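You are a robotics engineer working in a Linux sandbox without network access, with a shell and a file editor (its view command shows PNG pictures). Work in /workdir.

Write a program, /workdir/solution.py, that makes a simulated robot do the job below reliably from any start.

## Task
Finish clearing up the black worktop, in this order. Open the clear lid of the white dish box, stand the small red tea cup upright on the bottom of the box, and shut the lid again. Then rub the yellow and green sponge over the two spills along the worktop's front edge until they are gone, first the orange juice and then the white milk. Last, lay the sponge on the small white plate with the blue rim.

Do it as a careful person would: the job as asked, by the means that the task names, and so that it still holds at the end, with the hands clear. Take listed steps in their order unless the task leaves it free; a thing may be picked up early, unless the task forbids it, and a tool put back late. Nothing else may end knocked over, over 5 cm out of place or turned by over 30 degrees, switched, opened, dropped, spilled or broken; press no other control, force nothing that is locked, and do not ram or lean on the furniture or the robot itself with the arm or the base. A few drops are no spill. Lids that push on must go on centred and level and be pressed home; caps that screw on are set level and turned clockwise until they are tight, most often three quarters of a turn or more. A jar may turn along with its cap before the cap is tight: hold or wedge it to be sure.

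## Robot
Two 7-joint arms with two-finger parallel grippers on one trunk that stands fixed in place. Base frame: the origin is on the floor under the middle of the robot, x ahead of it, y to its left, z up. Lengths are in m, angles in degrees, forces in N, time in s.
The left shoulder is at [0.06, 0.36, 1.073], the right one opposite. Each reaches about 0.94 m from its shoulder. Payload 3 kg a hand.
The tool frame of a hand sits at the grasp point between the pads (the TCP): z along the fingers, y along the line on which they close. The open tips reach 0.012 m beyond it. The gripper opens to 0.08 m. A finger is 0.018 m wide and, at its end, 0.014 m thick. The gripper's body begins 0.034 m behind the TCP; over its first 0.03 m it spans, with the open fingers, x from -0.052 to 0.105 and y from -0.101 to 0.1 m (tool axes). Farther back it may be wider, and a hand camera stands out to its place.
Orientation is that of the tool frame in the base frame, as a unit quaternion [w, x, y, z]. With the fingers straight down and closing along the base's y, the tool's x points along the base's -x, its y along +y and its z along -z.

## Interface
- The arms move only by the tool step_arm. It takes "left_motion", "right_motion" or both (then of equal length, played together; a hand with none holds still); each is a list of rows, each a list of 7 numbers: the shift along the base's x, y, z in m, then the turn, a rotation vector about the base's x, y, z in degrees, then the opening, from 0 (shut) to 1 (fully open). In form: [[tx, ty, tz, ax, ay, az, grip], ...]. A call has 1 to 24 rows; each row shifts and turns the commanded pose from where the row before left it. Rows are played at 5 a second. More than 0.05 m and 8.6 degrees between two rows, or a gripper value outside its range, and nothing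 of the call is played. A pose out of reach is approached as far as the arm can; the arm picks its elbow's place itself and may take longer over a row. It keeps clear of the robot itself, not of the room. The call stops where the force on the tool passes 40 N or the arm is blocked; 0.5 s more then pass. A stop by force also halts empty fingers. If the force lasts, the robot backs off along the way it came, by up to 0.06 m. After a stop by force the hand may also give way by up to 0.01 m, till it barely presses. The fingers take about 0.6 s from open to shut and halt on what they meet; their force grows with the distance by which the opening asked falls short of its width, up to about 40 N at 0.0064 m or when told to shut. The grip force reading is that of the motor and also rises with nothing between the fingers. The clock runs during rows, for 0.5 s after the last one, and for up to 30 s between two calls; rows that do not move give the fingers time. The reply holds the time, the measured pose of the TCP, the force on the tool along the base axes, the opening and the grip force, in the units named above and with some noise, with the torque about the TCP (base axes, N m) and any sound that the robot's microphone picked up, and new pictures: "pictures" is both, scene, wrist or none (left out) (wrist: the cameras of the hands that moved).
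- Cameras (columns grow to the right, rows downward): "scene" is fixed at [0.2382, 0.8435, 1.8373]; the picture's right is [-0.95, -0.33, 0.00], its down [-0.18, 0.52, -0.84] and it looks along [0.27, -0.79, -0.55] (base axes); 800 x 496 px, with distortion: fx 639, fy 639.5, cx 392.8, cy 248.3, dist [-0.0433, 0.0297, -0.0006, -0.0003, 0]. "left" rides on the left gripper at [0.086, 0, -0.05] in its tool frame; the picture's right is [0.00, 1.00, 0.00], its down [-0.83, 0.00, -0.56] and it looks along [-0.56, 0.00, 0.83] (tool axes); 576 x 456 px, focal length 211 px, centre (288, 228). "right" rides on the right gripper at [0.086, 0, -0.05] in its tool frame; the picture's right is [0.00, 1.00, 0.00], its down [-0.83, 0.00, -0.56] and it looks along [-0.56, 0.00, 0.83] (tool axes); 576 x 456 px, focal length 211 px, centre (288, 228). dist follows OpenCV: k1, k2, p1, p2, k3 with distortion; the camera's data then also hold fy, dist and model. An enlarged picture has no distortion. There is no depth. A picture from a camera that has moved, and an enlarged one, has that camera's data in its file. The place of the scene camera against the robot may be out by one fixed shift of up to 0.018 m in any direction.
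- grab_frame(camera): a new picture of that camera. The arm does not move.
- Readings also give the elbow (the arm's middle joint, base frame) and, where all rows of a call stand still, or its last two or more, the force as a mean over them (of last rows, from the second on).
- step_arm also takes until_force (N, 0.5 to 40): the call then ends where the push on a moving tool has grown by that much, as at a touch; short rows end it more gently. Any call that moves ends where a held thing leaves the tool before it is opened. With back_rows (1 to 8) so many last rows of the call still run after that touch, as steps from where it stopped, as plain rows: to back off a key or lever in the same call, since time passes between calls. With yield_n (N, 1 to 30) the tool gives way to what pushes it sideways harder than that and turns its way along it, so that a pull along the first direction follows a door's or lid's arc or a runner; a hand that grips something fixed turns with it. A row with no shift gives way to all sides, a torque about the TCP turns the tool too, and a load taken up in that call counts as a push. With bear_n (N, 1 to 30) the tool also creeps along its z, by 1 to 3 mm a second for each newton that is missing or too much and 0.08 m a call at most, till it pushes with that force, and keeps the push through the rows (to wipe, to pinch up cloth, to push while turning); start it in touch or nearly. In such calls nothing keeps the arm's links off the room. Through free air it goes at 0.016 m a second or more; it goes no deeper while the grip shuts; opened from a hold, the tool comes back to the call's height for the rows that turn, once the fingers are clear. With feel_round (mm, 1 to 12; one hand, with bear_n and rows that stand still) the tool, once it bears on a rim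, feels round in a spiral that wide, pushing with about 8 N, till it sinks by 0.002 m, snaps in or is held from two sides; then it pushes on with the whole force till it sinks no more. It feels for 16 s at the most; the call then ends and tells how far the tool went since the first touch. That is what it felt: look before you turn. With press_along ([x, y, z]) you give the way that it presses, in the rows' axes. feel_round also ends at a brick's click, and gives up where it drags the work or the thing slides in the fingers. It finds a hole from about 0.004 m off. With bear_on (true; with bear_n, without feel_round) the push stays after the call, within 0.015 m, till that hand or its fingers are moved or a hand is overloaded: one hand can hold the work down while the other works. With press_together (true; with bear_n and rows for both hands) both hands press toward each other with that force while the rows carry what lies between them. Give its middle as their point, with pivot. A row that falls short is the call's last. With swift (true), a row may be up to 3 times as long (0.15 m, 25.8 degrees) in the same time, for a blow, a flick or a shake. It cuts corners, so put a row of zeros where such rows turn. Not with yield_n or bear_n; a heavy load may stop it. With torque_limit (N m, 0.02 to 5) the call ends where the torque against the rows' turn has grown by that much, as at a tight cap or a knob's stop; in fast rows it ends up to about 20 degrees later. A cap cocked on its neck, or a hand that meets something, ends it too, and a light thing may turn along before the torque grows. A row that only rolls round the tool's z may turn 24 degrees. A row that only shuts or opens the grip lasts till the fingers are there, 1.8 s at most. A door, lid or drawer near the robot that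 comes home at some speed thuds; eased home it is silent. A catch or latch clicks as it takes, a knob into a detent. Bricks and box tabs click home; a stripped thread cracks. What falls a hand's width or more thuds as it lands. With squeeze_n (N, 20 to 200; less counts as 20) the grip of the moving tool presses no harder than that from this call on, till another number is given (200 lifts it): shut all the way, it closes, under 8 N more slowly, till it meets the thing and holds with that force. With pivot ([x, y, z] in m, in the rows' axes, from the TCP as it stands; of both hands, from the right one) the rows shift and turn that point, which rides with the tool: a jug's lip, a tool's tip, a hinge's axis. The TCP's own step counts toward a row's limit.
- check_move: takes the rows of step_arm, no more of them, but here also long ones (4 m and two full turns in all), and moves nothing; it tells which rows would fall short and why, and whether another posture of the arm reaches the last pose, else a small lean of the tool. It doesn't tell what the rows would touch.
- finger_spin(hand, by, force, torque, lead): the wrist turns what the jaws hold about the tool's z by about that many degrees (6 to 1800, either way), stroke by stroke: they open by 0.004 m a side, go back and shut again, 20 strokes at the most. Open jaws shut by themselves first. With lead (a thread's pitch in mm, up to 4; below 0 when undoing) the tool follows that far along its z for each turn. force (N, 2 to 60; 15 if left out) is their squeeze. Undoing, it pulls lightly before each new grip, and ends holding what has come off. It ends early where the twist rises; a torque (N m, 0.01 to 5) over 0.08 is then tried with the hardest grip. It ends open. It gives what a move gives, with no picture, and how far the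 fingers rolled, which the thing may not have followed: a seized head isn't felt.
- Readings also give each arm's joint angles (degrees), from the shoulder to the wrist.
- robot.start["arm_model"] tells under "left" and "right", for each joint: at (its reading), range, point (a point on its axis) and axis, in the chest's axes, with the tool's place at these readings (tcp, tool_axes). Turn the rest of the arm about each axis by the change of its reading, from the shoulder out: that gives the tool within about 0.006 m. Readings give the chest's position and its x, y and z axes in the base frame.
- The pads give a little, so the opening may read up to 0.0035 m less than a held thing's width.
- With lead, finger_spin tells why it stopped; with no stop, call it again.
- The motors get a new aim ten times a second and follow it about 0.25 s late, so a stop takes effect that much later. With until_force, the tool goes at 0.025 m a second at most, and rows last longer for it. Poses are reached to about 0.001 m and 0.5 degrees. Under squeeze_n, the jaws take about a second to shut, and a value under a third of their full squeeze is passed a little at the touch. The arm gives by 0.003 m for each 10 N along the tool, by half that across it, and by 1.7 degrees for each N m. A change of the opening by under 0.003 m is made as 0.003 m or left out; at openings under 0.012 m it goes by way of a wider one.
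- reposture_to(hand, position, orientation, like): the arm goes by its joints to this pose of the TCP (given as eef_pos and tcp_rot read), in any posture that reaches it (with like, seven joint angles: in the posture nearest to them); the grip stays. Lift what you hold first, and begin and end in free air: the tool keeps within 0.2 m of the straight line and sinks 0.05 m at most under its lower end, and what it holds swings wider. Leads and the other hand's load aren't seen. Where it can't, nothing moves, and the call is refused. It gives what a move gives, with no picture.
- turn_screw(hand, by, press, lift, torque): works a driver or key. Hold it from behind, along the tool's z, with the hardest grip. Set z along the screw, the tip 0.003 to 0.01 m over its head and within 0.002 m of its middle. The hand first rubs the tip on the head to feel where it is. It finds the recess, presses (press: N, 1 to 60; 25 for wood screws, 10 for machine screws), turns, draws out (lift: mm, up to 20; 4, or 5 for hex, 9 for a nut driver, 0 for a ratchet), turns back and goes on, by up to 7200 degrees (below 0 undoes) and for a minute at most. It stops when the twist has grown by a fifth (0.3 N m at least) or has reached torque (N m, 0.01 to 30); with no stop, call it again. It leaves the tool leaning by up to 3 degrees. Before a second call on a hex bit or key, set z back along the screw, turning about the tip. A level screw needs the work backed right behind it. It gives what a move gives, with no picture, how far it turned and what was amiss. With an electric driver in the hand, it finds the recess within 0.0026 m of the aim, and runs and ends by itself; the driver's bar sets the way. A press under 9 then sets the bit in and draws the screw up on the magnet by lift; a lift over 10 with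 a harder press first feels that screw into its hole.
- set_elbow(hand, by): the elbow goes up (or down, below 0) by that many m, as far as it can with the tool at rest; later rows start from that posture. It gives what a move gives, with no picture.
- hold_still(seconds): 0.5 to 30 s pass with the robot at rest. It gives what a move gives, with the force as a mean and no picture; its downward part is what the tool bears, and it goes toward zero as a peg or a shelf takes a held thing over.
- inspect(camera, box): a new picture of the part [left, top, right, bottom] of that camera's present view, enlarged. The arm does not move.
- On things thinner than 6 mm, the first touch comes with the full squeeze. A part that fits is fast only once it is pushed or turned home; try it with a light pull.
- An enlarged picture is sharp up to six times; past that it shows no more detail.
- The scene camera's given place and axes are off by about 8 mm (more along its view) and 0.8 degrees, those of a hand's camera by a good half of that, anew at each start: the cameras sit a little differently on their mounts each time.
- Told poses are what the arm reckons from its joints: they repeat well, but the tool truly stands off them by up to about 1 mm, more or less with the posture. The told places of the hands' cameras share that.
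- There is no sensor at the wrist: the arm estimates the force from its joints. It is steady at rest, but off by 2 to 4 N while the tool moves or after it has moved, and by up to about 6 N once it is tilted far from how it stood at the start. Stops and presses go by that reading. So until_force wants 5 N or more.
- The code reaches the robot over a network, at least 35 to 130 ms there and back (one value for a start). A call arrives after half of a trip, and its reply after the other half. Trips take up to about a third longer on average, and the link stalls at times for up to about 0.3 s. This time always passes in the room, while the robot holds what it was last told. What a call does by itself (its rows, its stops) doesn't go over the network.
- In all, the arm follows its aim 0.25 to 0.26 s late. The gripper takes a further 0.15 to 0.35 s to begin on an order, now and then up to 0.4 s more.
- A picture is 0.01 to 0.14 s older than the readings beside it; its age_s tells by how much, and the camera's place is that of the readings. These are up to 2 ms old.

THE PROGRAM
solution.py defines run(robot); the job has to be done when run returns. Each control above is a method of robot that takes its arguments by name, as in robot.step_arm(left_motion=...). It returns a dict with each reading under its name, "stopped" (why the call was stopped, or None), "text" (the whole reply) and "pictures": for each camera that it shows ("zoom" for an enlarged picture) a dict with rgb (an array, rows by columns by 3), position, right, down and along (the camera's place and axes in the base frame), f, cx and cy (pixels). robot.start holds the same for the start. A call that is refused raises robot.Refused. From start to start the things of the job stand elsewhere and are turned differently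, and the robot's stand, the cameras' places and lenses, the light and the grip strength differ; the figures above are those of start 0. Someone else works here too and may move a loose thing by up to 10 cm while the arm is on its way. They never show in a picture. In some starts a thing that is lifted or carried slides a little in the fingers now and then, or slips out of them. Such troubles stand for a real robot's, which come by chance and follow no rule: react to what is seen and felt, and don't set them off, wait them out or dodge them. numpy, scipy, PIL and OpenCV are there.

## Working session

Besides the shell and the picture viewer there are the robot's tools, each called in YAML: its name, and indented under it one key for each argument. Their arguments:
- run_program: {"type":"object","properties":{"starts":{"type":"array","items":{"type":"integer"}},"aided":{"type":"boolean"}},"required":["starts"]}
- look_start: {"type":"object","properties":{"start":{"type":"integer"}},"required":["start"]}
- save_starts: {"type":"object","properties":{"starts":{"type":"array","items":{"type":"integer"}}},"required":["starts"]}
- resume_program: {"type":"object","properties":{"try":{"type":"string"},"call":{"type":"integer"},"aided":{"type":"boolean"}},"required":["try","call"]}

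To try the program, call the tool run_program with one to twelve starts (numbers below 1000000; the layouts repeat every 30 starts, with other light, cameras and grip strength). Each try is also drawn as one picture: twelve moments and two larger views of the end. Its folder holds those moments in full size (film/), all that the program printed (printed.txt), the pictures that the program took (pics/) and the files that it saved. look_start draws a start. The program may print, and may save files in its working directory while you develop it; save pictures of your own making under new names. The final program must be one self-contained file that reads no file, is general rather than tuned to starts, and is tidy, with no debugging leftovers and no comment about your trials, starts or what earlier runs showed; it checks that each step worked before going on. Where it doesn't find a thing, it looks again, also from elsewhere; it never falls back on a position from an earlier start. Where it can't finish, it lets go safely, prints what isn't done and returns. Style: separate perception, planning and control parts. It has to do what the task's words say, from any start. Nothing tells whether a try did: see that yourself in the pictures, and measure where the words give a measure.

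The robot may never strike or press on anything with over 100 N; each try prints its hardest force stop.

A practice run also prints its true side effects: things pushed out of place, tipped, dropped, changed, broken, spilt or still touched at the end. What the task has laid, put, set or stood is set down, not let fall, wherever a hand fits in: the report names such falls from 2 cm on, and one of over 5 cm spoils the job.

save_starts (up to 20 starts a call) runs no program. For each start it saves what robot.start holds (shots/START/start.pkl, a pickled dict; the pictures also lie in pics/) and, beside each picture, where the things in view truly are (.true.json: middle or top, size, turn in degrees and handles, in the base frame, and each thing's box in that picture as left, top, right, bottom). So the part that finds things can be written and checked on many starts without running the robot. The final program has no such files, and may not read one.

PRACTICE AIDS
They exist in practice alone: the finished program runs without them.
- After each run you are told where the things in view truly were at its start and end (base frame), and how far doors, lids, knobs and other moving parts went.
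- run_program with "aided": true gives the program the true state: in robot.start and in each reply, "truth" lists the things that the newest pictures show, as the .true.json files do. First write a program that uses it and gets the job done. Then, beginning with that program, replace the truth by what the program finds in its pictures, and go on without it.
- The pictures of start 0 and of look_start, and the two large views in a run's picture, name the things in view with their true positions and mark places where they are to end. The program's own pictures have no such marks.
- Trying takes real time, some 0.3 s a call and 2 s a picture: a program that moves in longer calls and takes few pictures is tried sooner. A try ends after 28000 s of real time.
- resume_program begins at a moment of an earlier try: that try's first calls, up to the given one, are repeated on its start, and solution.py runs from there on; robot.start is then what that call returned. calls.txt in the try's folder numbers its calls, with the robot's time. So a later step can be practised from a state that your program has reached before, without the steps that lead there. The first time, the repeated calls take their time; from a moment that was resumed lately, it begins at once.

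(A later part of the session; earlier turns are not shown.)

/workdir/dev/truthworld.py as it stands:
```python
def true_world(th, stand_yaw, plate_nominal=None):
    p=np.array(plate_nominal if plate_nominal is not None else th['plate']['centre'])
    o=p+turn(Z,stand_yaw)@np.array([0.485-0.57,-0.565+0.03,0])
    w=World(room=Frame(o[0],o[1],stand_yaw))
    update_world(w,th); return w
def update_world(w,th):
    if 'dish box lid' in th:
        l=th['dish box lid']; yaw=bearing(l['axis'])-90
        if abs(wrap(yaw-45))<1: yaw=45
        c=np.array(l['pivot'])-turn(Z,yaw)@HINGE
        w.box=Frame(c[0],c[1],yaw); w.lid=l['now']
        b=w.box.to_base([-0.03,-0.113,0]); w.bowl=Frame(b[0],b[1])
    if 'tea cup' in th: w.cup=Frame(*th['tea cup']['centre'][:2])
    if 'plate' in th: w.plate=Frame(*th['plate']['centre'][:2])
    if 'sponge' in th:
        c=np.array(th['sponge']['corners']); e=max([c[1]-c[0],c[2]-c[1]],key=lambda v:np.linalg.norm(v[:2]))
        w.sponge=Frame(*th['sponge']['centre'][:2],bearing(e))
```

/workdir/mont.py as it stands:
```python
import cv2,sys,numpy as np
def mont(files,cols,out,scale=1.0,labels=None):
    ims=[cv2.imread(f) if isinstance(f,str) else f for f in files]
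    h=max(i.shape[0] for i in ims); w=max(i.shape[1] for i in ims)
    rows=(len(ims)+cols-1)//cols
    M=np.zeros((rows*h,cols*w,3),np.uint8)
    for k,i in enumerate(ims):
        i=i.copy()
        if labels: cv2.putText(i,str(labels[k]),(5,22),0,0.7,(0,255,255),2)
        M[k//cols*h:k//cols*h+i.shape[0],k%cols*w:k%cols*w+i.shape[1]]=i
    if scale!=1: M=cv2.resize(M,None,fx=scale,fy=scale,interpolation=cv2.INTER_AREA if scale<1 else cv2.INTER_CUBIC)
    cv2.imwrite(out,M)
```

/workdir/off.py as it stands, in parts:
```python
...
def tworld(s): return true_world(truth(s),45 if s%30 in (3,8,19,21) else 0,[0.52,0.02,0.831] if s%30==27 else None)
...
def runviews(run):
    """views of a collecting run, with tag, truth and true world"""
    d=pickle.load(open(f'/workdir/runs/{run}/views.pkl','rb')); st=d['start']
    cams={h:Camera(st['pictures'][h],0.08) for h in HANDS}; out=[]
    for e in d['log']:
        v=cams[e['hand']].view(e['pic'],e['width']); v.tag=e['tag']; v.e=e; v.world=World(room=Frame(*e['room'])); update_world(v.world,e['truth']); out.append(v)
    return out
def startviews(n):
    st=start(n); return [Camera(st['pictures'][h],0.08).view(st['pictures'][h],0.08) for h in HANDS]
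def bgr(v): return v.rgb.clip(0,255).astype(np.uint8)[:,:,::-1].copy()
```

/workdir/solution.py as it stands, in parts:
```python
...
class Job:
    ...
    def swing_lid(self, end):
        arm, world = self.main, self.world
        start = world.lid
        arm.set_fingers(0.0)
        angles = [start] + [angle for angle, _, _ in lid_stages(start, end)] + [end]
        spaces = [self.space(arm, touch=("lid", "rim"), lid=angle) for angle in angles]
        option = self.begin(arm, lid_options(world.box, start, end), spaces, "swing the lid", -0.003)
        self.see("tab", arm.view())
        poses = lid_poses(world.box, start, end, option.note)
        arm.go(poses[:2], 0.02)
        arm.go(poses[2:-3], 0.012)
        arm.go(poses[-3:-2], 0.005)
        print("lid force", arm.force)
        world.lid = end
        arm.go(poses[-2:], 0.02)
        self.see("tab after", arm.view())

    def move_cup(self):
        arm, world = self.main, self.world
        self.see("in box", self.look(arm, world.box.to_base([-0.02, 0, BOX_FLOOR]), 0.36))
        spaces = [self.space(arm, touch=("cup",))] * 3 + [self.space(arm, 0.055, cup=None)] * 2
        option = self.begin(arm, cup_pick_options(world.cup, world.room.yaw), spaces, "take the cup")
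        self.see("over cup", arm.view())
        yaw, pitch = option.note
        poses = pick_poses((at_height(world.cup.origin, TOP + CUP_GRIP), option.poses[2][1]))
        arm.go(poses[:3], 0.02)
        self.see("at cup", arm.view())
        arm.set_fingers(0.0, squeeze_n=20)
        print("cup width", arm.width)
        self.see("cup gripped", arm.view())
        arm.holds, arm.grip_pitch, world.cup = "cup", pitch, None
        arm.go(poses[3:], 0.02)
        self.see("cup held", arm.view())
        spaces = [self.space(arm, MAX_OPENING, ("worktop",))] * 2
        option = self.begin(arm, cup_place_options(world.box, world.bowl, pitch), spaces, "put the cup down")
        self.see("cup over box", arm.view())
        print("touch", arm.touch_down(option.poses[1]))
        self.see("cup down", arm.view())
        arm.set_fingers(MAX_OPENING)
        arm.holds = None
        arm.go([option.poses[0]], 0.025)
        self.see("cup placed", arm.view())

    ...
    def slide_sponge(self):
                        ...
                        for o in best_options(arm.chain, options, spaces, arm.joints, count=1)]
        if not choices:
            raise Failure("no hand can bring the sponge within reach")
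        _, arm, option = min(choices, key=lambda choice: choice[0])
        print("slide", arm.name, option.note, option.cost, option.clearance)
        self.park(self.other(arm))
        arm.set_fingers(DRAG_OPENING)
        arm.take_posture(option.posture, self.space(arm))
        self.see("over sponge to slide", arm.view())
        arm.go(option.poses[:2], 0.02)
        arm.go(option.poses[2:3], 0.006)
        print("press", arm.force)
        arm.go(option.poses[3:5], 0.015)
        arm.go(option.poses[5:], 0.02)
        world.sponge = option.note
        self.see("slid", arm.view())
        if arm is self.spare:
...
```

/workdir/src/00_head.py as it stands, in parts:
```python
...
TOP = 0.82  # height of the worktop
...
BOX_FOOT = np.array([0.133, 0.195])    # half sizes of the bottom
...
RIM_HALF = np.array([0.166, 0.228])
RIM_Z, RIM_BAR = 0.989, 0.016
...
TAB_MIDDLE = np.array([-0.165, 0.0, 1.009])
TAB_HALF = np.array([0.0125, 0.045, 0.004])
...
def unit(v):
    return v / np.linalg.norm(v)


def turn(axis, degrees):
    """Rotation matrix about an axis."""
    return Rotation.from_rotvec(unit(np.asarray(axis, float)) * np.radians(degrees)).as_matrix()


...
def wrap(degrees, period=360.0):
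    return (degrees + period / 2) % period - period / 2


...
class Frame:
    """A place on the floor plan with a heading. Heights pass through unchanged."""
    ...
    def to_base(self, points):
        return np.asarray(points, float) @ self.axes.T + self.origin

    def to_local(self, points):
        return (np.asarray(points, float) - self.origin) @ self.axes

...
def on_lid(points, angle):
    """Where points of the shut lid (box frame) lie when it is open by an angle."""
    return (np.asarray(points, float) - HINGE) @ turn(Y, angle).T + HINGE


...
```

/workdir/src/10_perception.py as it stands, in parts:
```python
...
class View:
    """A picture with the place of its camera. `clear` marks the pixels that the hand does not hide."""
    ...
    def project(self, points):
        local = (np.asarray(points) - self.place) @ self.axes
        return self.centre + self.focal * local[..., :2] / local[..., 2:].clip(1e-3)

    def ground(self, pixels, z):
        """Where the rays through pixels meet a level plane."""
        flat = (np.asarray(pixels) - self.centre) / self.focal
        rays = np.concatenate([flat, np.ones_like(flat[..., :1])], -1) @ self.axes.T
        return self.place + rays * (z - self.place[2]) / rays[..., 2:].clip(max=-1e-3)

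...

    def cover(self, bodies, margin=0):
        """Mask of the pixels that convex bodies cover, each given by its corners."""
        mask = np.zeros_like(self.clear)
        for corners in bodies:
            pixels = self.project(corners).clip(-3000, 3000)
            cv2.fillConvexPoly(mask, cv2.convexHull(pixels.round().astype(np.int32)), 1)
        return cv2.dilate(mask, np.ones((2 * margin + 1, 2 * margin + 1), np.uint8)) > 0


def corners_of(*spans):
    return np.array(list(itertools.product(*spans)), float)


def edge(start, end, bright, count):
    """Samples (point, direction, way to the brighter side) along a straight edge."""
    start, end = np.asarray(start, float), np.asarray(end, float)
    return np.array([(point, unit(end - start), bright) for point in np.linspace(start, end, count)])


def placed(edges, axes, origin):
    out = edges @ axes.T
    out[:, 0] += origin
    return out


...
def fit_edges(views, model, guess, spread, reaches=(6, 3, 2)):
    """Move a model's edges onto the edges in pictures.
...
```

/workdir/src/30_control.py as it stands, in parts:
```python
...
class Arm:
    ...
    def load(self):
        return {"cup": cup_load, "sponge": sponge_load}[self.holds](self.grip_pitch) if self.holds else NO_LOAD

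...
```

View /workdir/v/a.png

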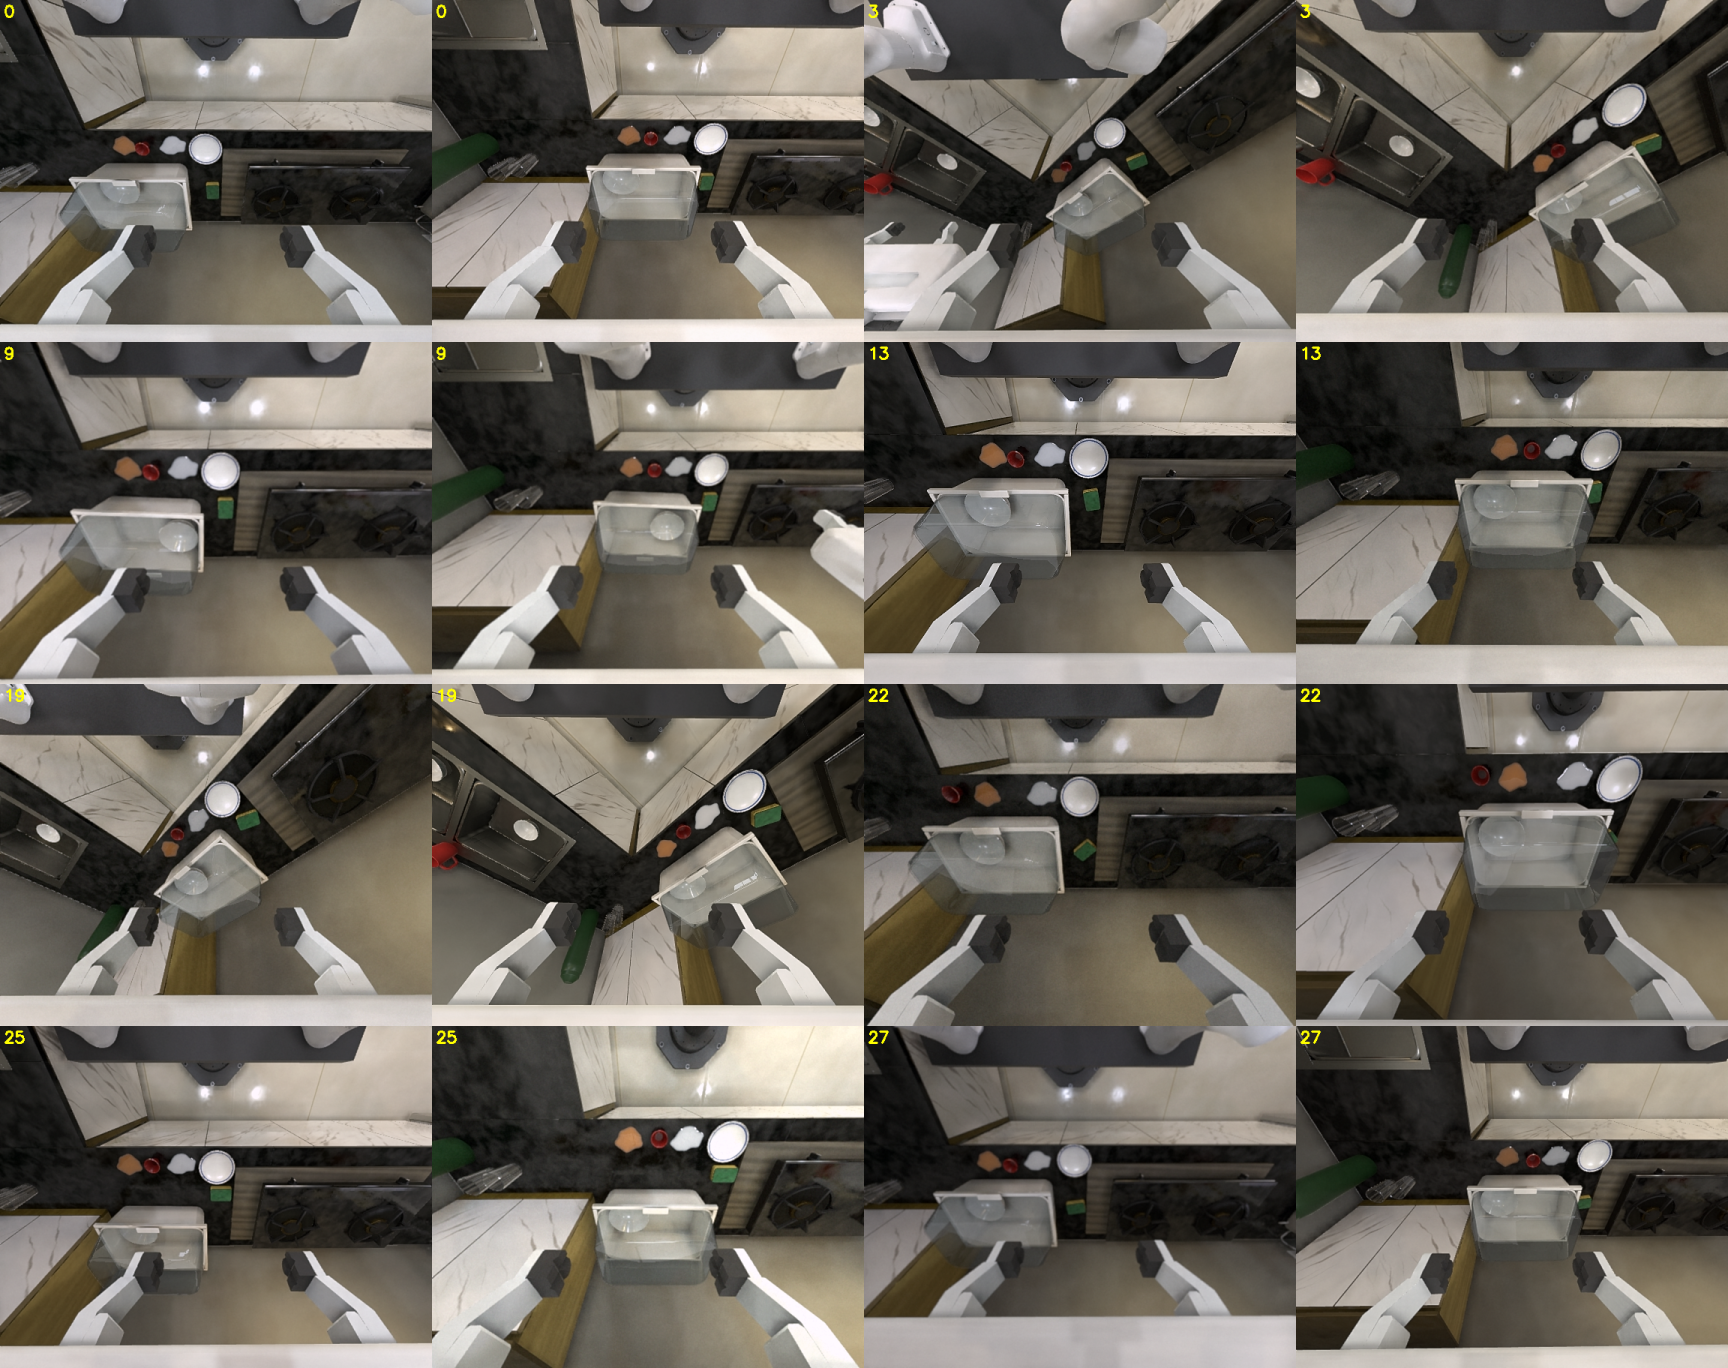

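```bash
cd /workdir && cat > src/12_finders.py <<'E'


# ======================================================================================
# Perception: finding the things
# ======================================================================================

BASE = Frame(0.0, 0.0)
ROOM_EDGES = np.concatenate([edge((0, 0.04, TOP), (0, 0.75, TOP), -X, 20), edge((-0.25, 0, TOP), (-0.03, 0, TOP), Y, 10)])


def circle(radius, z, count=32):
    """Edge samples round a level disc that is brighter than the ground."""
    out = np.array([turn(Z, angle)[:, 0] for angle in np.arange(count) * 360 / count])
    return np.stack([radius * out + z * Z, np.cross(Z, out), -out], 1)


def outline(view, corners, count):
    """Edge samples round a bright convex body as a camera sees it."""
    ring = corners[cv2.convexHull(view.project(corners).astype(np.float32), returnPoints=False)[:, 0]]
    return np.concatenate([edge(0.85 * a + 0.15 * b, 0.15 * a + 0.85 * b, unit(corners.mean(0) - (a + b) / 2), count)
                           for a, b in zip(ring, np.roll(ring, -1, 0))])


def search(views, edges, frame, xs, ys, yaws, reach, score=lambda c: c.clip(-0.3, 0.3)):
    """Try an outline all over a grid in a frame. Gives the place where it stands out most, and how much."""
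    shifts = frame.to_base(corners_of(xs, ys, [0.0]))
    scores = np.zeros((len(yaws), len(shifts)))
    for (i, yaw), view in itertools.product(enumerate(yaws), views):
        points, _, way = np.moveaxis(edges @ turn(Z, frame.yaw + yaw).T, 1, 0)
        bright, dark = (view.brightness(shifts[:, None] + points + side * reach * way) for side in (1, -1))
        scores[i] += score(np.nan_to_num((bright - dark) / (bright + dark + 30))).mean(1) / len(views)
    i, j = np.unravel_index(scores.argmax(), scores.shape)
    return Frame(*shifts[j, :2], frame.yaw + yaws[i]), scores[i, j]


def fit_frame(views, edges, guess, spread, reaches=(6, 3, 2)):
    """Fit the place of a rigid outline; edges(view) gives its samples in its own frame."""
    samples = {view: edges(view) for view in views}
    values, share = fit_edges(views, lambda v, view: placed(samples[view], turn(Z, v[2]), v * [1, 1, 0]),
                              [guess.x, guess.y, guess.yaw], np.array(spread), reaches)
    return Frame(*map(float, values)), share


def find_room(views):
    """The room frame, from the dark worktop's front edge and its inner corner."""
    room, _ = search(views, ROOM_EDGES, BASE, np.arange(0.1, 1.0, 0.025), np.arange(-1.0, 0.5, 0.025),
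                     np.arange(-70, 71, 3.5), 0.025)
    room, share = fit_frame(views, lambda _: ROOM_EDGES, room, (0.03, 0.03, 3), (10, 5, 2))
    return room, share


def box_edges(eye=None):
    """Edges of the box's foot and rim; for an eye in the box's frame, only those that stand against the ground."""
    edges = []
    for axis, sign in itertools.product((0, 1), (-1, 1)):
        out, along = sign * np.eye(3)[axis], np.eye(3)[1 - axis]
        foot, rim = BOX_FOOT[axis] * out + TOP * Z, RIM_HALF[axis] * out + RIM_Z * Z
        past_rim = None if eye is None else (eye - foot) @ out - (rim - foot) @ out * (eye[2] - TOP) / (RIM_Z - RIM_BAR - TOP)
        if eye is None or past_rim > 0.03:
            reach = (BOX_FOOT[1 - axis] - 0.035) * along
            edges.append(edge(foot - reach, foot + reach, -out, 16))
        if eye is None or past_rim < -0.03:
            reach = (RIM_HALF[1 - axis] - 0.015) * along
            edges.append(edge(rim - reach, rim + reach, -out, 16))
    return np.concatenate(edges)
E
python3 - <<'E'
p='/workdir/src/10_perception.py'; s=open(p).read()
s=s.replace('''    def cover(self''','''    def brightness(self, points):
        """Grey value at points of the room; NaN where they are hidden."""
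        columns, rows = np.moveaxis(self.project(points).round().clip(0, np.array(self.grey.shape[::-1]) - 1), -1, 0).astype(int)
        return np.where(self.clear[rows, columns], self.grey[rows, columns], np.nan)

    def cover(self''')
open(p,'w').write(s)
E
cat > t8.py <<'E'
from off import *
import os
def SV(n):
    f=f'v/sv{n}.pkl'
    return startviews(n)
for n in range(30):
    V=startviews(n); w=tworld(n); t=time.time()
    room,share=find_room(V); t1=time.time()-t
    box,sc=search(V,box_edges()[::2],room,np.arange(0.1,0.5,0.02),np.arange(-0.1,0.9,0.02),np.arange(-90,90,5),0.012,lambda c:c.clip(0,0.3))
    b2,sh=fit_frame(V,lambda v:box_edges(box.to_local(v.place)),box,(0.02,0.02,3))
    print(n,'room',w.room.to_local(room.origin)[:2]*1000,round(room.yaw-w.room.yaw,2),round(share,2),'box',round(sc,2),w.box.to_local(box.origin)[:2]*1000,'->',w.box.to_local(b2.origin)[:2]*1000,round(wrap(b2.yaw-w.box.yaw,180),2),round(sh,2),round(t1,1),round(time.time()-t-t1,1))
E
python3 t8.py
```

```text
0 room [-0.56   5.337] -0.2 0.82 box 0.15 [-4.717 14.279] -> [-3.545 -1.61 ] -0.27 0.83 1.2 1.3
1 room [-1.851 18.54 ] -0.17 0.83 box 0.17 [-6.192  7.639] -> [-7.013  7.911] 0.27 0.79 1.2 1.1
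2 room [-0.256  6.468] -0.17 0.82 box 0.16 [-4.59  -4.443] -> [-6.011 -1.244] 0.05 0.88 1.2 0.9
3 room [-7.318 17.123] -0.09 0.7 box 0.15 [-11.799   6.428] -> [-6.527  7.509] 0.66 0.71 1.1 1.1
4 room [ 5.615 22.759] -0.0 0.86 box 0.16 [ 0.629 12.74 ] -> [-3.102  1.021] 0.35 0.79 0.9 1.0
5 room [-1.151  2.314] 0.18 0.82 box 0.14 [-6.9   13.248] -> [-8.249  1.568] 0.22 0.74 1.2 0.9
6 room [ 0.009 15.248] -0.19 0.83 box 0.17 [-4.266  4.256] -> [-4.46   0.121] -0.15 0.72 1.2 1.0
7 room [ 1.553 20.438] -0.34 0.83 box 0.16 [-2.148  8.656] -> [-1.606  5.335] -0.29 0.75 1.2 1.0
8 room [-2.268  4.557] -0.53 0.6 box 0.15 [-5.053 -8.478] -> [-2.023 -3.375] -0.16 0.81 1.2 1.1
9 room [ 1.695 16.117] -0.15 0.83 box 0.13 [ 0.848 -5.711] -> [ 4.365 -4.041] -0.09 0.83 1.1 1.0
10 room [ 1.27  17.662] 0.05 0.53 box 0.15 [-3.925  7.928] -> [1.38  3.184] 0.97 0.64 1.3 1.0
11 room [0.835 7.073] 0.2 0.82 box 0.17 [-4.944 -1.869] -> [-6.435 -2.116] 0.03 0.67 0.9 0.8
12 room [ 0.646 21.015] -0.21 0.74 box 0.16 [-3.561  9.93 ] -> [-8.858  4.035] 0.42 0.78 1.0 0.8
13 room [ 2.607 15.226] -0.02 0.86 box 0.15 [-2.33   5.139] -> [-4.611  2.325] 0.0 0.81 0.8 0.7
14 room [ 2.446 27.695] -0.04 0.8 box 0.15 [-2.426 -2.497] -> [-5.189  2.236] 0.44 0.71 1.0 1.0
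15 room [2.056 9.394] -0.1 0.82 box 0.16 [-2.547 -1.149] -> [-3.109  0.664] 0.44 0.52 1.0 1.0
16 room [ 1.032 13.96 ] -0.36 0.66 box 0.15 [-2.574  2.046] -> [-8.9   -4.153] -0.39 0.58 1.1 1.1
17 room [-2.114 14.851] -0.1 0.82 box 0.16 [-6.749  4.352] -> [-2.454 -7.24 ] -0.41 0.87 1.2 1.0
18 room [ 4.007 17.875] -0.18 0.82 box 0.16 [-0.319  6.952] -> [0.589 6.09 ] -0.02 0.88 1.2 1.0
19 room [-4.638 19.737] -0.09 0.78 box 0.17 [-9.103  9.02 ] -> [-10.058   6.43 ] 0.31 0.77 1.1 1.0
20 room [0.243 8.682] 0.33 0.82 box 0.15 [-6.023  0.398] -> [-6.246  4.739] 0.58 0.9 0.8 0.8
21 room [ 1.189 14.16 ] 0.39 0.98 box 0.16 [-5.113  5.935] -> [-6.335  6.768] 0.22 0.85 0.9 0.8
22 room [ 3.263 19.312] 0.19 0.89 box 0.17 [-2.476 10.316] -> [-7.535  3.94 ] 0.22 0.83 0.7 0.7
23 room [-1.819 25.36 ] -0.09 0.82 box 0.15 [-6.465 14.877] -> [-3.45   2.403] 0.13 0.92 1.0 0.9
24 room [1.441 9.373] -0.12 0.85 box 0.15 [-3.112 -1.238] -> [-2.483  3.052] 0.26 0.85 0.7 0.6
25 room [ 5.324 19.15 ] 0.01 0.63 box 0.14 [-8.775  2.023] -> [-3.724  5.34 ] 0.51 0.78 0.8 0.7
26 room [ 1.372 22.585] -0.1 0.83 box 0.16 [-3.257 12.078] -> [-3.1   -0.941] 0.38 0.87 0.7 0.7
27 room [ 1.233 -0.925] -0.2 0.78 box 0.15 [-2.942  8.04 ] -> [-2.303 -5.357] -0.02 0.87 1.3 0.9
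28 room [-0.15  19.795] -0.02 0.82 box 0.15 [-5.066  9.681] -> [-4.122  5.974] -0.01 0.79 1.0 0.8
29 room [-1.849 17.789] -0.04 0.83 box 0.16 [-6.696  7.581] -> [-5.965  3.573] 0.16 0.88 1.0 0.8
```

```bash
cd /workdir && cat >> off.py <<'E'
def overlay(v,pts,box=None,k=3,col=(0,0,255)):
    im=bgr(v); x0,y0,x1,y1=box or (0,0,576,456)
    im=cv2.resize((255*(im[y0:y1,x0:x1]/255.)**0.7).astype(np.uint8),None,fx=k,fy=k,interpolation=cv2.INTER_CUBIC)
    for p in v.project(np.asarray(pts).reshape(-1,3)):
        if np.abs(p).max()<2000: cv2.circle(im,(int(round((p[0]-x0+.5)*k-.5)),int(round((p[1]-y0+.5)*k-.5))),1,col,-1)
    return im
E
python3 -c "
from off import *
V=runviews('018_start12'); w=V[0].world
def pts(w):
    b=np.concatenate([edge((0.078,0.617,0.838),(0.535,0.617,0.838),Y,20),edge((0.078,0.617,0.838),(0.078,0.9,0.838),Y,20),edge((0.615,0.4,TOP),(0.615,0.9,TOP),Y,20),edge((0.31,-0.015,TOP),(0.31,-0.3,TOP),Y,20),edge((0.31,-0.015,TOP),(0.6,-0.015,TOP),Y,20)])
    return np.concatenate([w.room.to_base(ROOM_EDGES[:,0]),w.room.to_base(b[:,0]),w.box.to_base(box_edges()[:,0]),w.box.to_base(on_lid(corners_of(*np.c_[TAB_MIDDLE-TAB_HALF,TAB_MIDDLE+TAB_HALF]),w.lid))])
S=startviews(12)
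mont([overlay(S[0],pts(w),(40,60,400,290),2.4),overlay(V[0],pts(w),(120,0,480,230),2.4),overlay(V[1],pts(w),(0,60,576,330),1.5),overlay(V[16],pts(w),(0,0,576,360),1.5)],2,'v/a.png')
"
```

```text
(no output)
```

View /workdir/v/a.png

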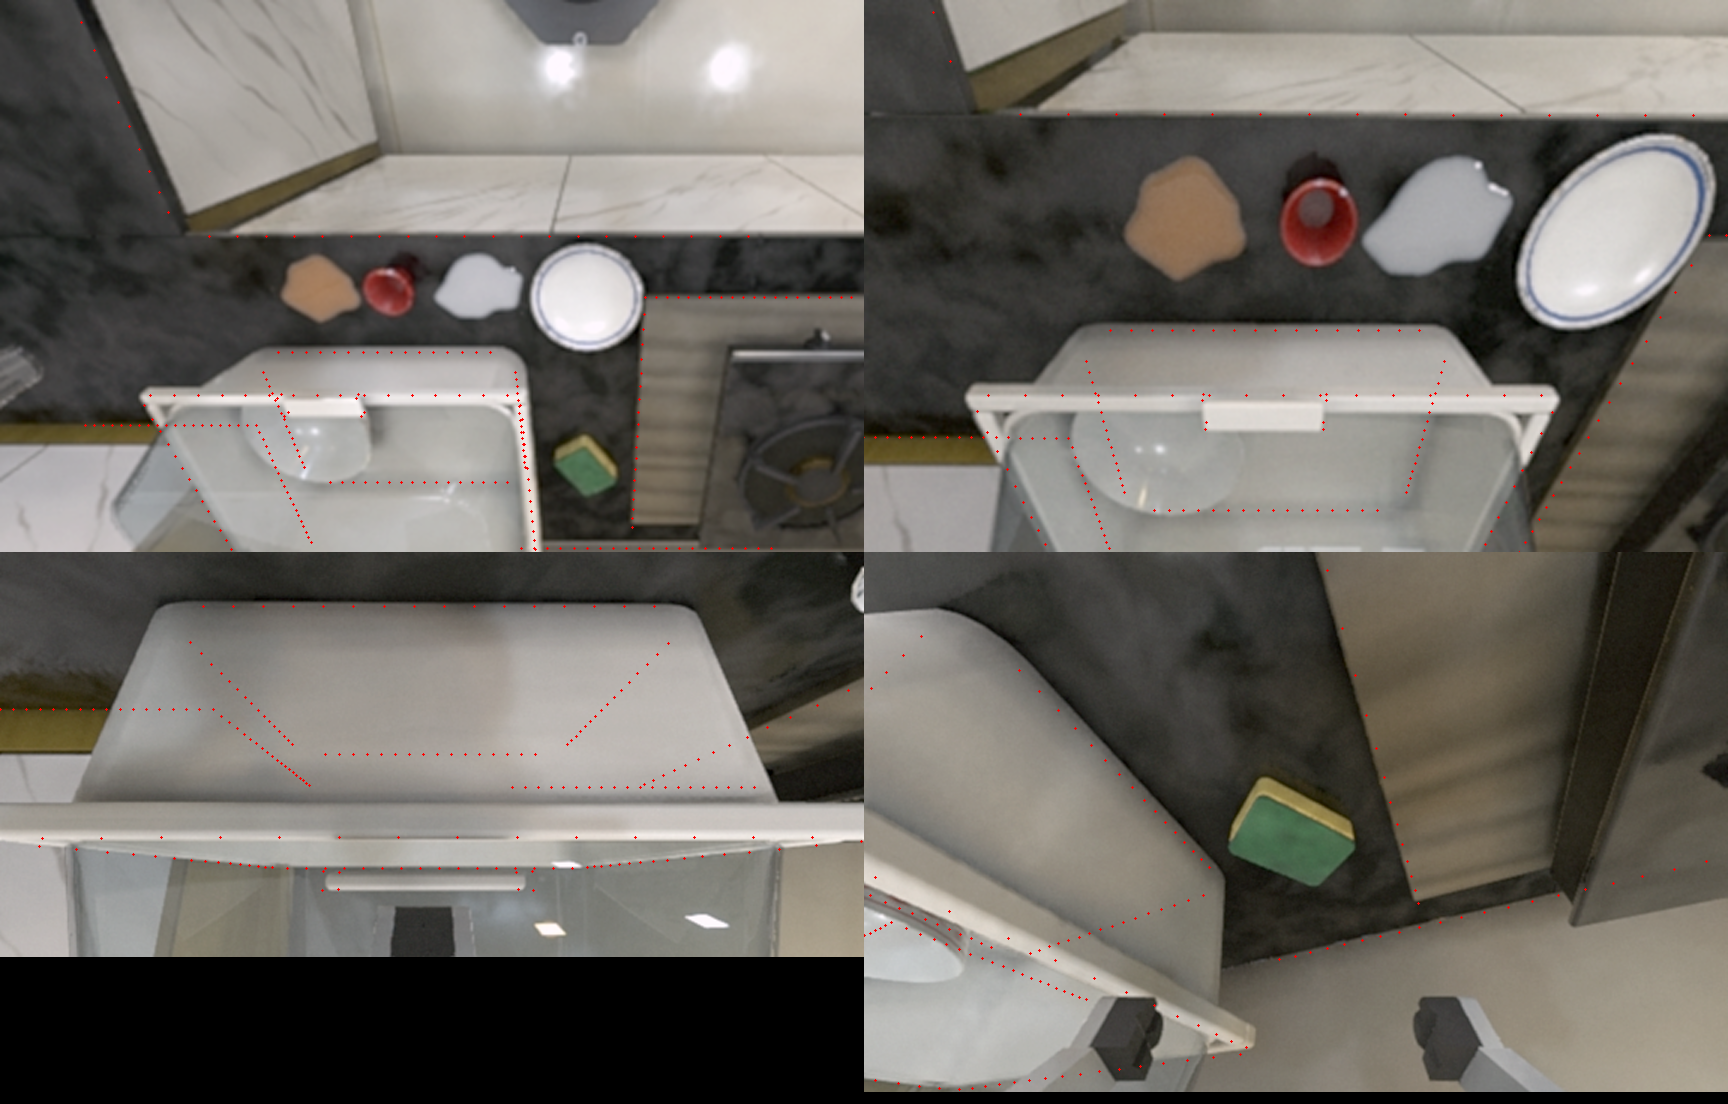

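```bash
cd /workdir && cat > t8.py <<'E'
from off import *
V=[]
for r in ('018_start12','018_start13','018_start17','018_start3'):
    for v in runviews(r): v.run=r[4:]; V.append(v)
for n in range(30):
    for v in startviews(n): v.tag='start'; v.run=n; v.world=tworld(n); V.append(v)
for v in V: v.e=None
pickle.dump([v.__dict__ for v in V],open('v/V.pkl','wb'))
E
python3 t8.py; cat >> off.py <<'E'
def allviews(f='v/V.pkl'):
    out=[]
    for d in pickle.load(open('/workdir/'+f,'rb')):
        v=View.__new__(View); v.__dict__=d; out.append(v)
    return out
E
cat > t8.py <<'E'
from off import *
V=allviews()
def meas(name,fr,a,b,bright,move,tags,cond=lambda v:True,reach=(6,3,2)):
    res={}
    for v in V:
        if v.tag not in tags or not cond(v): continue
        f=fr(v); E=edge(a,b,bright,20)
        val,sh=fit_edges([v],lambda x,_:placed(E,f.axes,f.to_base(x[0]*move)),[0.],np.array([0.02]),reach)
        if sh>0.5: res.setdefault(v.tag,[]).append(val[0]*1000)
    print(name,{k:(len(x),round(np.median(x),1),round(np.std(x),1)) for k,x in res.items()})
R=lambda v:v.world.room; B=lambda v:v.world.box
std=lambda v: abs(wrap(v.world.box.yaw-v.world.room.yaw))<90
np.set_printoptions(legacy='1.25')
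meas('front',R,(0,0.1,TOP),(0,0.6,TOP),-X,X,('start','survey','wiped orange juice','plate'))
for z in (0.79,0.78):
  for lo,hi in((0,0.3),(0.3,0.9)): meas(f'sink {z} {lo}',R,(-0.2,0,z),(-0.03,0,z),Y,Y,('start','survey'),lambda v:lo<v.world.room.to_local(v.place)[1]<hi)
for z in (0.82,0.83,0.838):
  for lo,hi in((0,0.4),(0.4,0.9)): meas(f'board {z} {lo}',R,(0.2,0.617,z),(0.5,0.617,z),Y,Y,('start','survey','sponge','over sponge'),lambda v:lo<v.world.room.to_local(v.place)[1]<hi)
meas('foot x',B,(-0.133,-0.15,TOP),(-0.133,0.15,TOP),X,X,('start','survey','tab','tab after','over cup','wiped orange juice'),std)
meas('foot y',B,(-0.1,0.195,TOP),(0.1,0.195,TOP),-Y,Y,('start','sponge','over sponge','over sponge to slide'),lambda v:std(v) and v.world.box.to_local(v.place)[1]>0.29)
meas('rim y+',B,(-0.15,0.228,RIM_Z),(0.0,0.228,RIM_Z),-Y,Y,('start','survey'),lambda v:std(v) and v.world.box.to_local(v.place)[1]<0.2)
meas('rim y-',B,(-0.15,-0.228,RIM_Z),(0.0,-0.228,RIM_Z),Y,Y,('start','survey'),lambda v:std(v) and v.world.box.to_local(v.place)[1]>-0.2)
meas('rim x low',B,(-0.166,-0.2,0.973),(-0.166,0.2,0.973),X,X,('start','survey','tab','tab after'),std)
E
python3 t8.py
```

```text
front {'survey': (19, 1.5, 0.7), 'wiped orange juice': (1, 2.5, 0.0), 'start': (60, 0.8, 3.2)}
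sink 0.79 0 {'start': (24, -3.1, 2.1)}
sink 0.79 0.3 {'start': (36, -4.1, 3.5)}
sink 0.78 0 {'start': (24, -5.1, 2.5)}
sink 0.78 0.3 {'start': (36, -11.2, 3.7)}
board 0.82 0 {'survey': (19, 7.5, 3.0), 'start': (29, 5.8, 4.8)}
board 0.82 0.4 {'sponge': (4, -0.3, 2.8), 'over sponge': (3, -3.0, 0.3), 'start': (30, -2.9, 3.1)}
board 0.83 0 {'survey': (19, -0.0, 2.9), 'start': (29, 1.7, 4.3)}
board 0.83 0.4 {'sponge': (4, -1.3, 1.8), 'over sponge': (4, -2.1, 0.7), 'start': (30, -3.9, 3.2)}
board 0.838 0 {'survey': (19, -6.2, 2.9), 'start': (29, -2.5, 4.0)}
board 0.838 0.4 {'sponge': (4, -2.3, 1.3), 'over sponge': (3, -2.0, 0.9), 'start': (30, -4.3, 3.2)}
foot x {'survey': (19, -3.6, 1.3), 'tab': (4, -1.0, 1.2), 'over cup': (4, 0.6, 1.5), 'tab after': (3, -2.6, 1.0), 'wiped orange juice': (3, -2.2, 1.1), 'start': (58, -3.3, 3.5)}
foot y {'sponge': (4, 9.3, 1.9), 'over sponge to slide': (2, 7.2, 0.4), 'over sponge': (4, 6.5, 0.6), 'start': (24, 12.7, 3.2)}
rim y+ {'survey': (19, 2.0, 1.9), 'start': (29, 3.8, 3.2)}
rim y- {'survey': (19, 7.7, 6.0), 'start': (57, -1.6, 6.7)}
rim x low {'survey': (19, 13.0, 1.1), 'tab': (3, -3.0, 6.9), 'tab after': (3, 3.1, 1.2), 'start': (58, 12.6, 5.6)}
```

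```bash
cd /workdir && python3 -c "
from off import *
V=runviews('018_start12')
for k,t in V[-1].e['truth'].items(): print(t)
w=V[0].world
def pts(w): return w.box.to_base(on_lid(corners_of(*np.c_[TAB_MIDDLE-TAB_HALF,TAB_MIDDLE+TAB_HALF]),w.lid))
ims=[]
for i in (0,1,2,3,13,14):
    v=V[i]; p=pts(v.world); c=v.project(p).mean(0).astype(int); h=40 if i in (0,3) else 120
    ims.append(overlay(v,p,(c[0]-h,max(c[1]-h//2,0),c[0]+h,c[1]+h//2),300/h))
mont(ims,3,'v/a.png')
"
```

```text
{'name': 'dish box lid', 'centre': [0.737, -0.285, 1.081], 'handles': [[0.575, -0.285, 1.009]], 'moves': 'turns', 'axis': [0.0, 1.0, 0.0], 'pivot': [0.89, -0.285, 0.989], 'now': -0.0, 'shut_open': [0.0, 80.0]}
{'name': 'tea cup', 'centre': [0.761, -0.244, 0.847], 'size': [0.06, 0.06, 0.045], 'yaw': 176.0, 'tilt': 0, 'foot_top_z': [0.825, 0.87]}
{'name': 'dish box', 'top': [0.74, -0.285, 0.825], 'size': [0.38, 0.24], 'yaw': -90.0}
{'name': 'sponge', 'centre': [0.52, 0.019, 0.844], 'corners': [[0.564, -0.011, 0.845], [0.565, 0.049, 0.856], [0.476, 0.049, 0.856], [0.475, -0.011, 0.845]], 'top_z': 0.86}
{'name': 'plate', 'centre': [0.52, 0.02, 0.831], 'size': [0.15, 0.143, 0.022], 'yaw': -90.0, 'tilt': 0, 'foot_top_z': [0.82, 0.842]}
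{'name': 'cooker hood fan switch', 'centre': [0.552, 0.195, 1.559], 'handles': [[0.55, 0.195, 1.559]], 'moves': 'slides', 'axis': [0.0, 0.0, 1.0], 'now': -0.0, 'shut_open': [0.0, 0.014]}
{'name': 'cooker hood light switch', 'centre': [0.552, 0.235, 1.559], 'handles': [[0.55, 0.235, 1.559]], 'moves': 'slides', 'axis': [0.0, 0.0, 1.0], 'now': -0.0, 'shut_open': [0.0, 0.014]}
{'name': 'noodle bowl', 'centre': [0.71, -0.398, 0.864], 'size': [0.184, 0.184, 0.077], 'yaw': -90.0, 'tilt': 0, 'foot_top_z': [0.825, 0.902]}
{'name': 'dish cupboard door', 'centre': [0.756, -0.685, 1.106], 'handles': [[0.756, -0.76, 1.327]], 'moves': 'turns', 'axis': [0.0, 0.0, -1.0], 'pivot': [0.747, -0.542, 0.876], 'now': 0.0, 'shut_open': [0.0, 88.0]}
{'name': 'bowl cupboard door', 'centre': [0.464, -0.269, 0.418], 'handles': [[0.464, -0.435, 0.76]], 'moves': 'turns', 'axis': [0.0, 0.0, -1.0], 'pivot': [0.455, -0.035, 0.068], 'now': 0.0, 'shut_open': [0.0, 92.0]}
{'name': 'gas hob right knob', 'centre': [0.565, 0.335, 0.88], 'handles': [[0.557, 0.335, 0.88]], 'moves': 'turns', 'axis': [-1.0, 0.0, 0.0], 'pivot': [0.574, 0.335, 0.88], 'now': 0.0, 'shut_open': [0.0, 160.0]}
```

View /workdir/v/a.png

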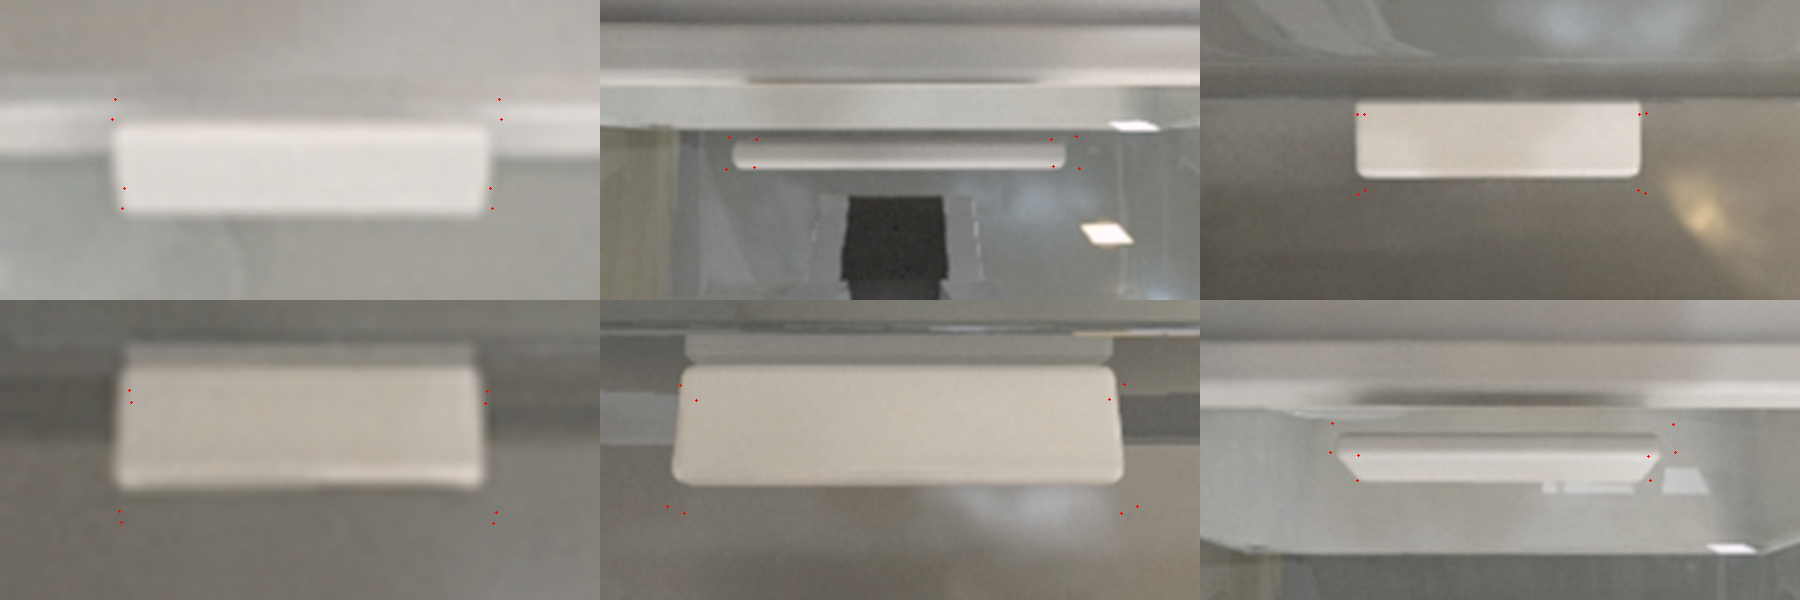

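```bash
cd /workdir && python3 - <<'E'
p='/workdir/src/12_finders.py'; s=open(p).read()
a=s.index('def outline('); b=s.index('def search(')
s=s[:a]+'''def outline(view, points, count):
    """Edge samples, evenly spread, round a bright convex body as a camera sees it."""
    pixels = view.project(points).astype(np.float32)
    ring = cv2.convexHull(pixels, returnPoints=False)[:, 0]
    ring = np.append(ring, ring[0])
    way = np.append(0, np.linalg.norm(np.diff(pixels[ring], axis=0), axis=1).cumsum())
    side, part = np.divmod(np.interp((np.arange(count) + 0.5) * way[-1] / count, way, np.arange(len(ring))), 1)
    start, end = points[ring[side.astype(int)]], points[ring[side.astype(int) + 1]]
    places = start + part[:, None] * (end - start)
    return np.stack([places, unit(end - start), unit(points.mean(0) - places)], 1)


def rounded_block(middle, half, radius):
    """Points on a block with rounded edges."""
    directions = unit(corners_of(*[(1e-3, 0.4, 1)] * 3))
    return np.concatenate([middle + sign * (half - radius + radius * directions) for sign in corners_of(*[(-1, 1)] * 3)])


'''+s[b:]
open(p,'w').write(s)
p='/workdir/src/00_head.py'; s=open(p).read()
s=s.replace("return v / np.linalg.norm(v)","return v / np.linalg.norm(v, axis=-1, keepdims=True)")
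open(p,'w').write(s)
E
cat > t8.py <<'E'
from off import *
V=[v for v in allviews() if v.tag in('tab','tab after')]
np.set_printoptions(precision=2)
def body(v,x,r=0.003): return v.world.box.to_base(on_lid(rounded_block(x[:3],x[3:6],r),v.world.lid))
def fit(views,g,spread,r):
    def model(x,v):
        P=body(v,x,r); idx=cache[v]
        a,b,t=P[idx[0]],P[idx[1]],idx[2]; pl=a+t[:,None]*(b-a); return np.stack([pl,unit(b-a),unit(P.mean(0)-pl)],1)
    for it in range(2):
        cache={}
        for v in views:
            P=body(v,g,r); px=v.project(P).astype(np.float32); ring=cv2.convexHull(px,returnPoints=False)[:,0]; ring=np.append(ring,ring[0])
            way=np.append(0,np.linalg.norm(np.diff(px[ring],axis=0),axis=1).cumsum()); s,t=np.divmod(np.interp((np.arange(80)+.5)*way[-1]/80,way,np.arange(len(ring))),1); s=s.astype(int)
            cache[v]=ring[s],ring[s+1],t
        g,sh=fit_edges(views,model,g,spread,(5,3,2))
    return g,sh
g=np.array([-0.160,0,1.009,0.0125,0.045,0.004])
for r in (0.001,0.002,0.003):
    x,sh=fit(V,g,np.array([.005,.005,.005,.003,.003,.001]),r); print(r,x*1000,sh)
for v in V:
    y,sh=fit([v],x,np.array([.005,.005,.005,1e-5,1e-5,1e-5]),0.003); print(v.run,v.tag,v.world.lid,(y-x)[:3]*1000,round(sh,2),v.world.box.to_local(v.place)*1000)
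E
python3 t8.py
```

```text
0.001 [-161.08    0.15 1010.6    12.13   45.05    3.13] 0.635408245755861
0.002 [-161.03    0.2  1010.57   12.32   45.23    3.39] 0.6558704453441295
0.003 [-160.99    0.17 1010.52   12.52   45.46    3.61] 0.651294498381877
start12 tab -0.0 [ 3.46 -1.36 -0.53] 1.0 [-317.23    1.44 1009.67]
start12 tab after 76.5 [ 0.27 -1.3   0.15] 1.0 [ -66.      1.03 1250.56]
start12 tab 76.5 [ 1.48 -1.02 -1.45] 1.0 [ -12.04    1.14 1305.96]
start12 tab after -0.0 [12.69 -1.59 -1.28] 0.7 [-307.62    1.73 1060.37]
start13 tab -0.0 [9.9  1.69 2.95] 0.66 [-325.96  -42.57  990.66]
start13 tab after 76.4 [-1.26  0.27  1.77] 1.0 [ -75.62   -2.89 1246.02]
start13 tab 76.4 [ 0.87 -0.5  -1.96] 1.0 [ -22.07   -0.37 1304.89]
start13 tab after -0.0 [ 3.76 -1.35 -1.49] 0.98 [-314.87   37.36 1063.18]
start17 tab -0.0 [3.15 0.67 0.97] 1.0 [-323.43   -5.28 1009.36]
start17 tab after 76.5 [-1.11  0.78  3.18] 0.92 [ -62.2   -59.63 1246.8 ]
start17 tab 76.5 [-0.83  0.02 -1.82] 0.9 [ -18.52   -7.52 1304.09]
start17 tab after -0.0 [ 5.81  1.57 -0.29] 0.99 [-312.24  -44.85 1042.11]
start3 tab -0.0 [-2.2   1.   -0.67] 0.8 [-315.87   -3.43  968.54]
start3 tab after 76.4 [-2.31  0.15  2.49] 1.0 [ -62.6    -3.7  1250.28]
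start3 tab 76.4 [-0.15  1.07 -0.66] 1.0 [  -9.88   -3.15 1304.58]
start3 tab after -0.0 [ 4.4  -0.09  0.75] 0.96 [-305.04   -3.5  1018.13]
```

```bash
cd /workdir && cat > t8.py <<'E'
from off import *
V=allviews()
def meas(name,fr,a,b,bright,move,tags,cond=lambda v:True,reach=(6,3,2)):
    res={}
    for v in V:
        if v.tag not in tags or not cond(v): continue
        f=fr(v); E=edge(a,b,bright,20)
        val,sh=fit_edges([v],lambda x,_:placed(E,f.axes,f.to_base(x[0]*move)),[0.],np.array([0.02]),reach)
        if sh>0.4: print(name,v.run,v.tag,round(val[0]*1000,1),round(sh,2),f.to_local(v.place))
B=lambda v:v.world.box
meas('rim front',B,(-0.166,-0.2,0.989),(-0.166,0.2,0.989),X,X,('in box',))
meas('rim back',B,(0.166,-0.2,0.989),(0.166,0.2,0.989),-X,X,('in box',))
meas('rim side',B,(-0.1,0.228,0.989),(0.1,0.228,0.989),-Y,Y,('in box',))
meas('rim side',B,(-0.1,-0.228,0.989),(0.1,-0.228,0.989),Y,Y,('in box',))
meas('rim front top',B,(-0.166,-0.15,0.989),(-0.166,0.15,0.989),-Z,Z,('tab',),lambda v:v.world.lid<1)
meas('rim front bottom',B,(-0.166,-0.15,0.973),(-0.166,0.15,0.973),Z,Z,('tab',),lambda v:v.world.lid<1)
meas('rim side bottom',B,(-0.15,0.228,0.973),(0.15,0.228,0.973),Z,Y,('sponge','slid','over sponge'))
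E
python3 t8.py
```

```text
rim front start12 in box 4.5 0.65 [-0.118  0.002  1.171]
rim front start13 in box 4.3 1.0 [-0.124 -0.003  1.178]
rim front start17 in box 4.6 0.9 [-0.122 -0.006  1.174]
rim back start12 in box -9.7 0.55 [-0.118  0.002  1.171]
rim back start13 in box -7.4 0.6 [-0.124 -0.003  1.178]
rim back start17 in box -6.0 0.55 [-0.122 -0.006  1.174]
rim back start3 in box -6.7 0.55 [-0.117 -0.003  1.169]
rim side start12 in box -1.0 1.0 [-0.118  0.002  1.171]
rim side start13 in box -0.4 1.0 [-0.124 -0.003  1.178]
rim side start17 in box 1.6 1.0 [-0.122 -0.006  1.174]
rim side start3 in box 4.4 0.9 [-0.117 -0.003  1.169]
rim side start12 in box -2.1 0.95 [-0.118  0.002  1.171]
rim side start13 in box -2.6 1.0 [-0.124 -0.003  1.178]
rim side start17 in box -2.9 1.0 [-0.122 -0.006  1.174]
rim side start3 in box 0.6 0.95 [-0.117 -0.003  1.169]
rim front top start12 tab 1.3 0.7 [-0.317  0.001  1.01 ]
rim front top start13 tab 1.0 1.0 [-0.326 -0.043  0.991]
rim front top start17 tab 2.3 0.7 [-0.323 -0.005  1.009]
rim front top start3 tab -0.5 0.9 [-0.316 -0.003  0.969]
rim front bottom start12 tab -0.7 1.0 [-0.317  0.001  1.01 ]
rim front bottom start13 tab -1.6 1.0 [-0.326 -0.043  0.991]
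rim front bottom start17 tab 0.7 1.0 [-0.323 -0.005  1.009]
rim front bottom start3 tab -2.3 0.8 [-0.316 -0.003  0.969]
rim side bottom start12 sponge 4.2 0.75 [-0.081  0.381  1.058]
rim side bottom start13 sponge -5.2 0.6 [-0.122  0.323  1.126]
rim side bottom start17 sponge 1.5 0.65 [-0.102  0.385  1.061]
rim side bottom start3 sponge -0.0 0.9 [-0.087  0.304  1.185]
```

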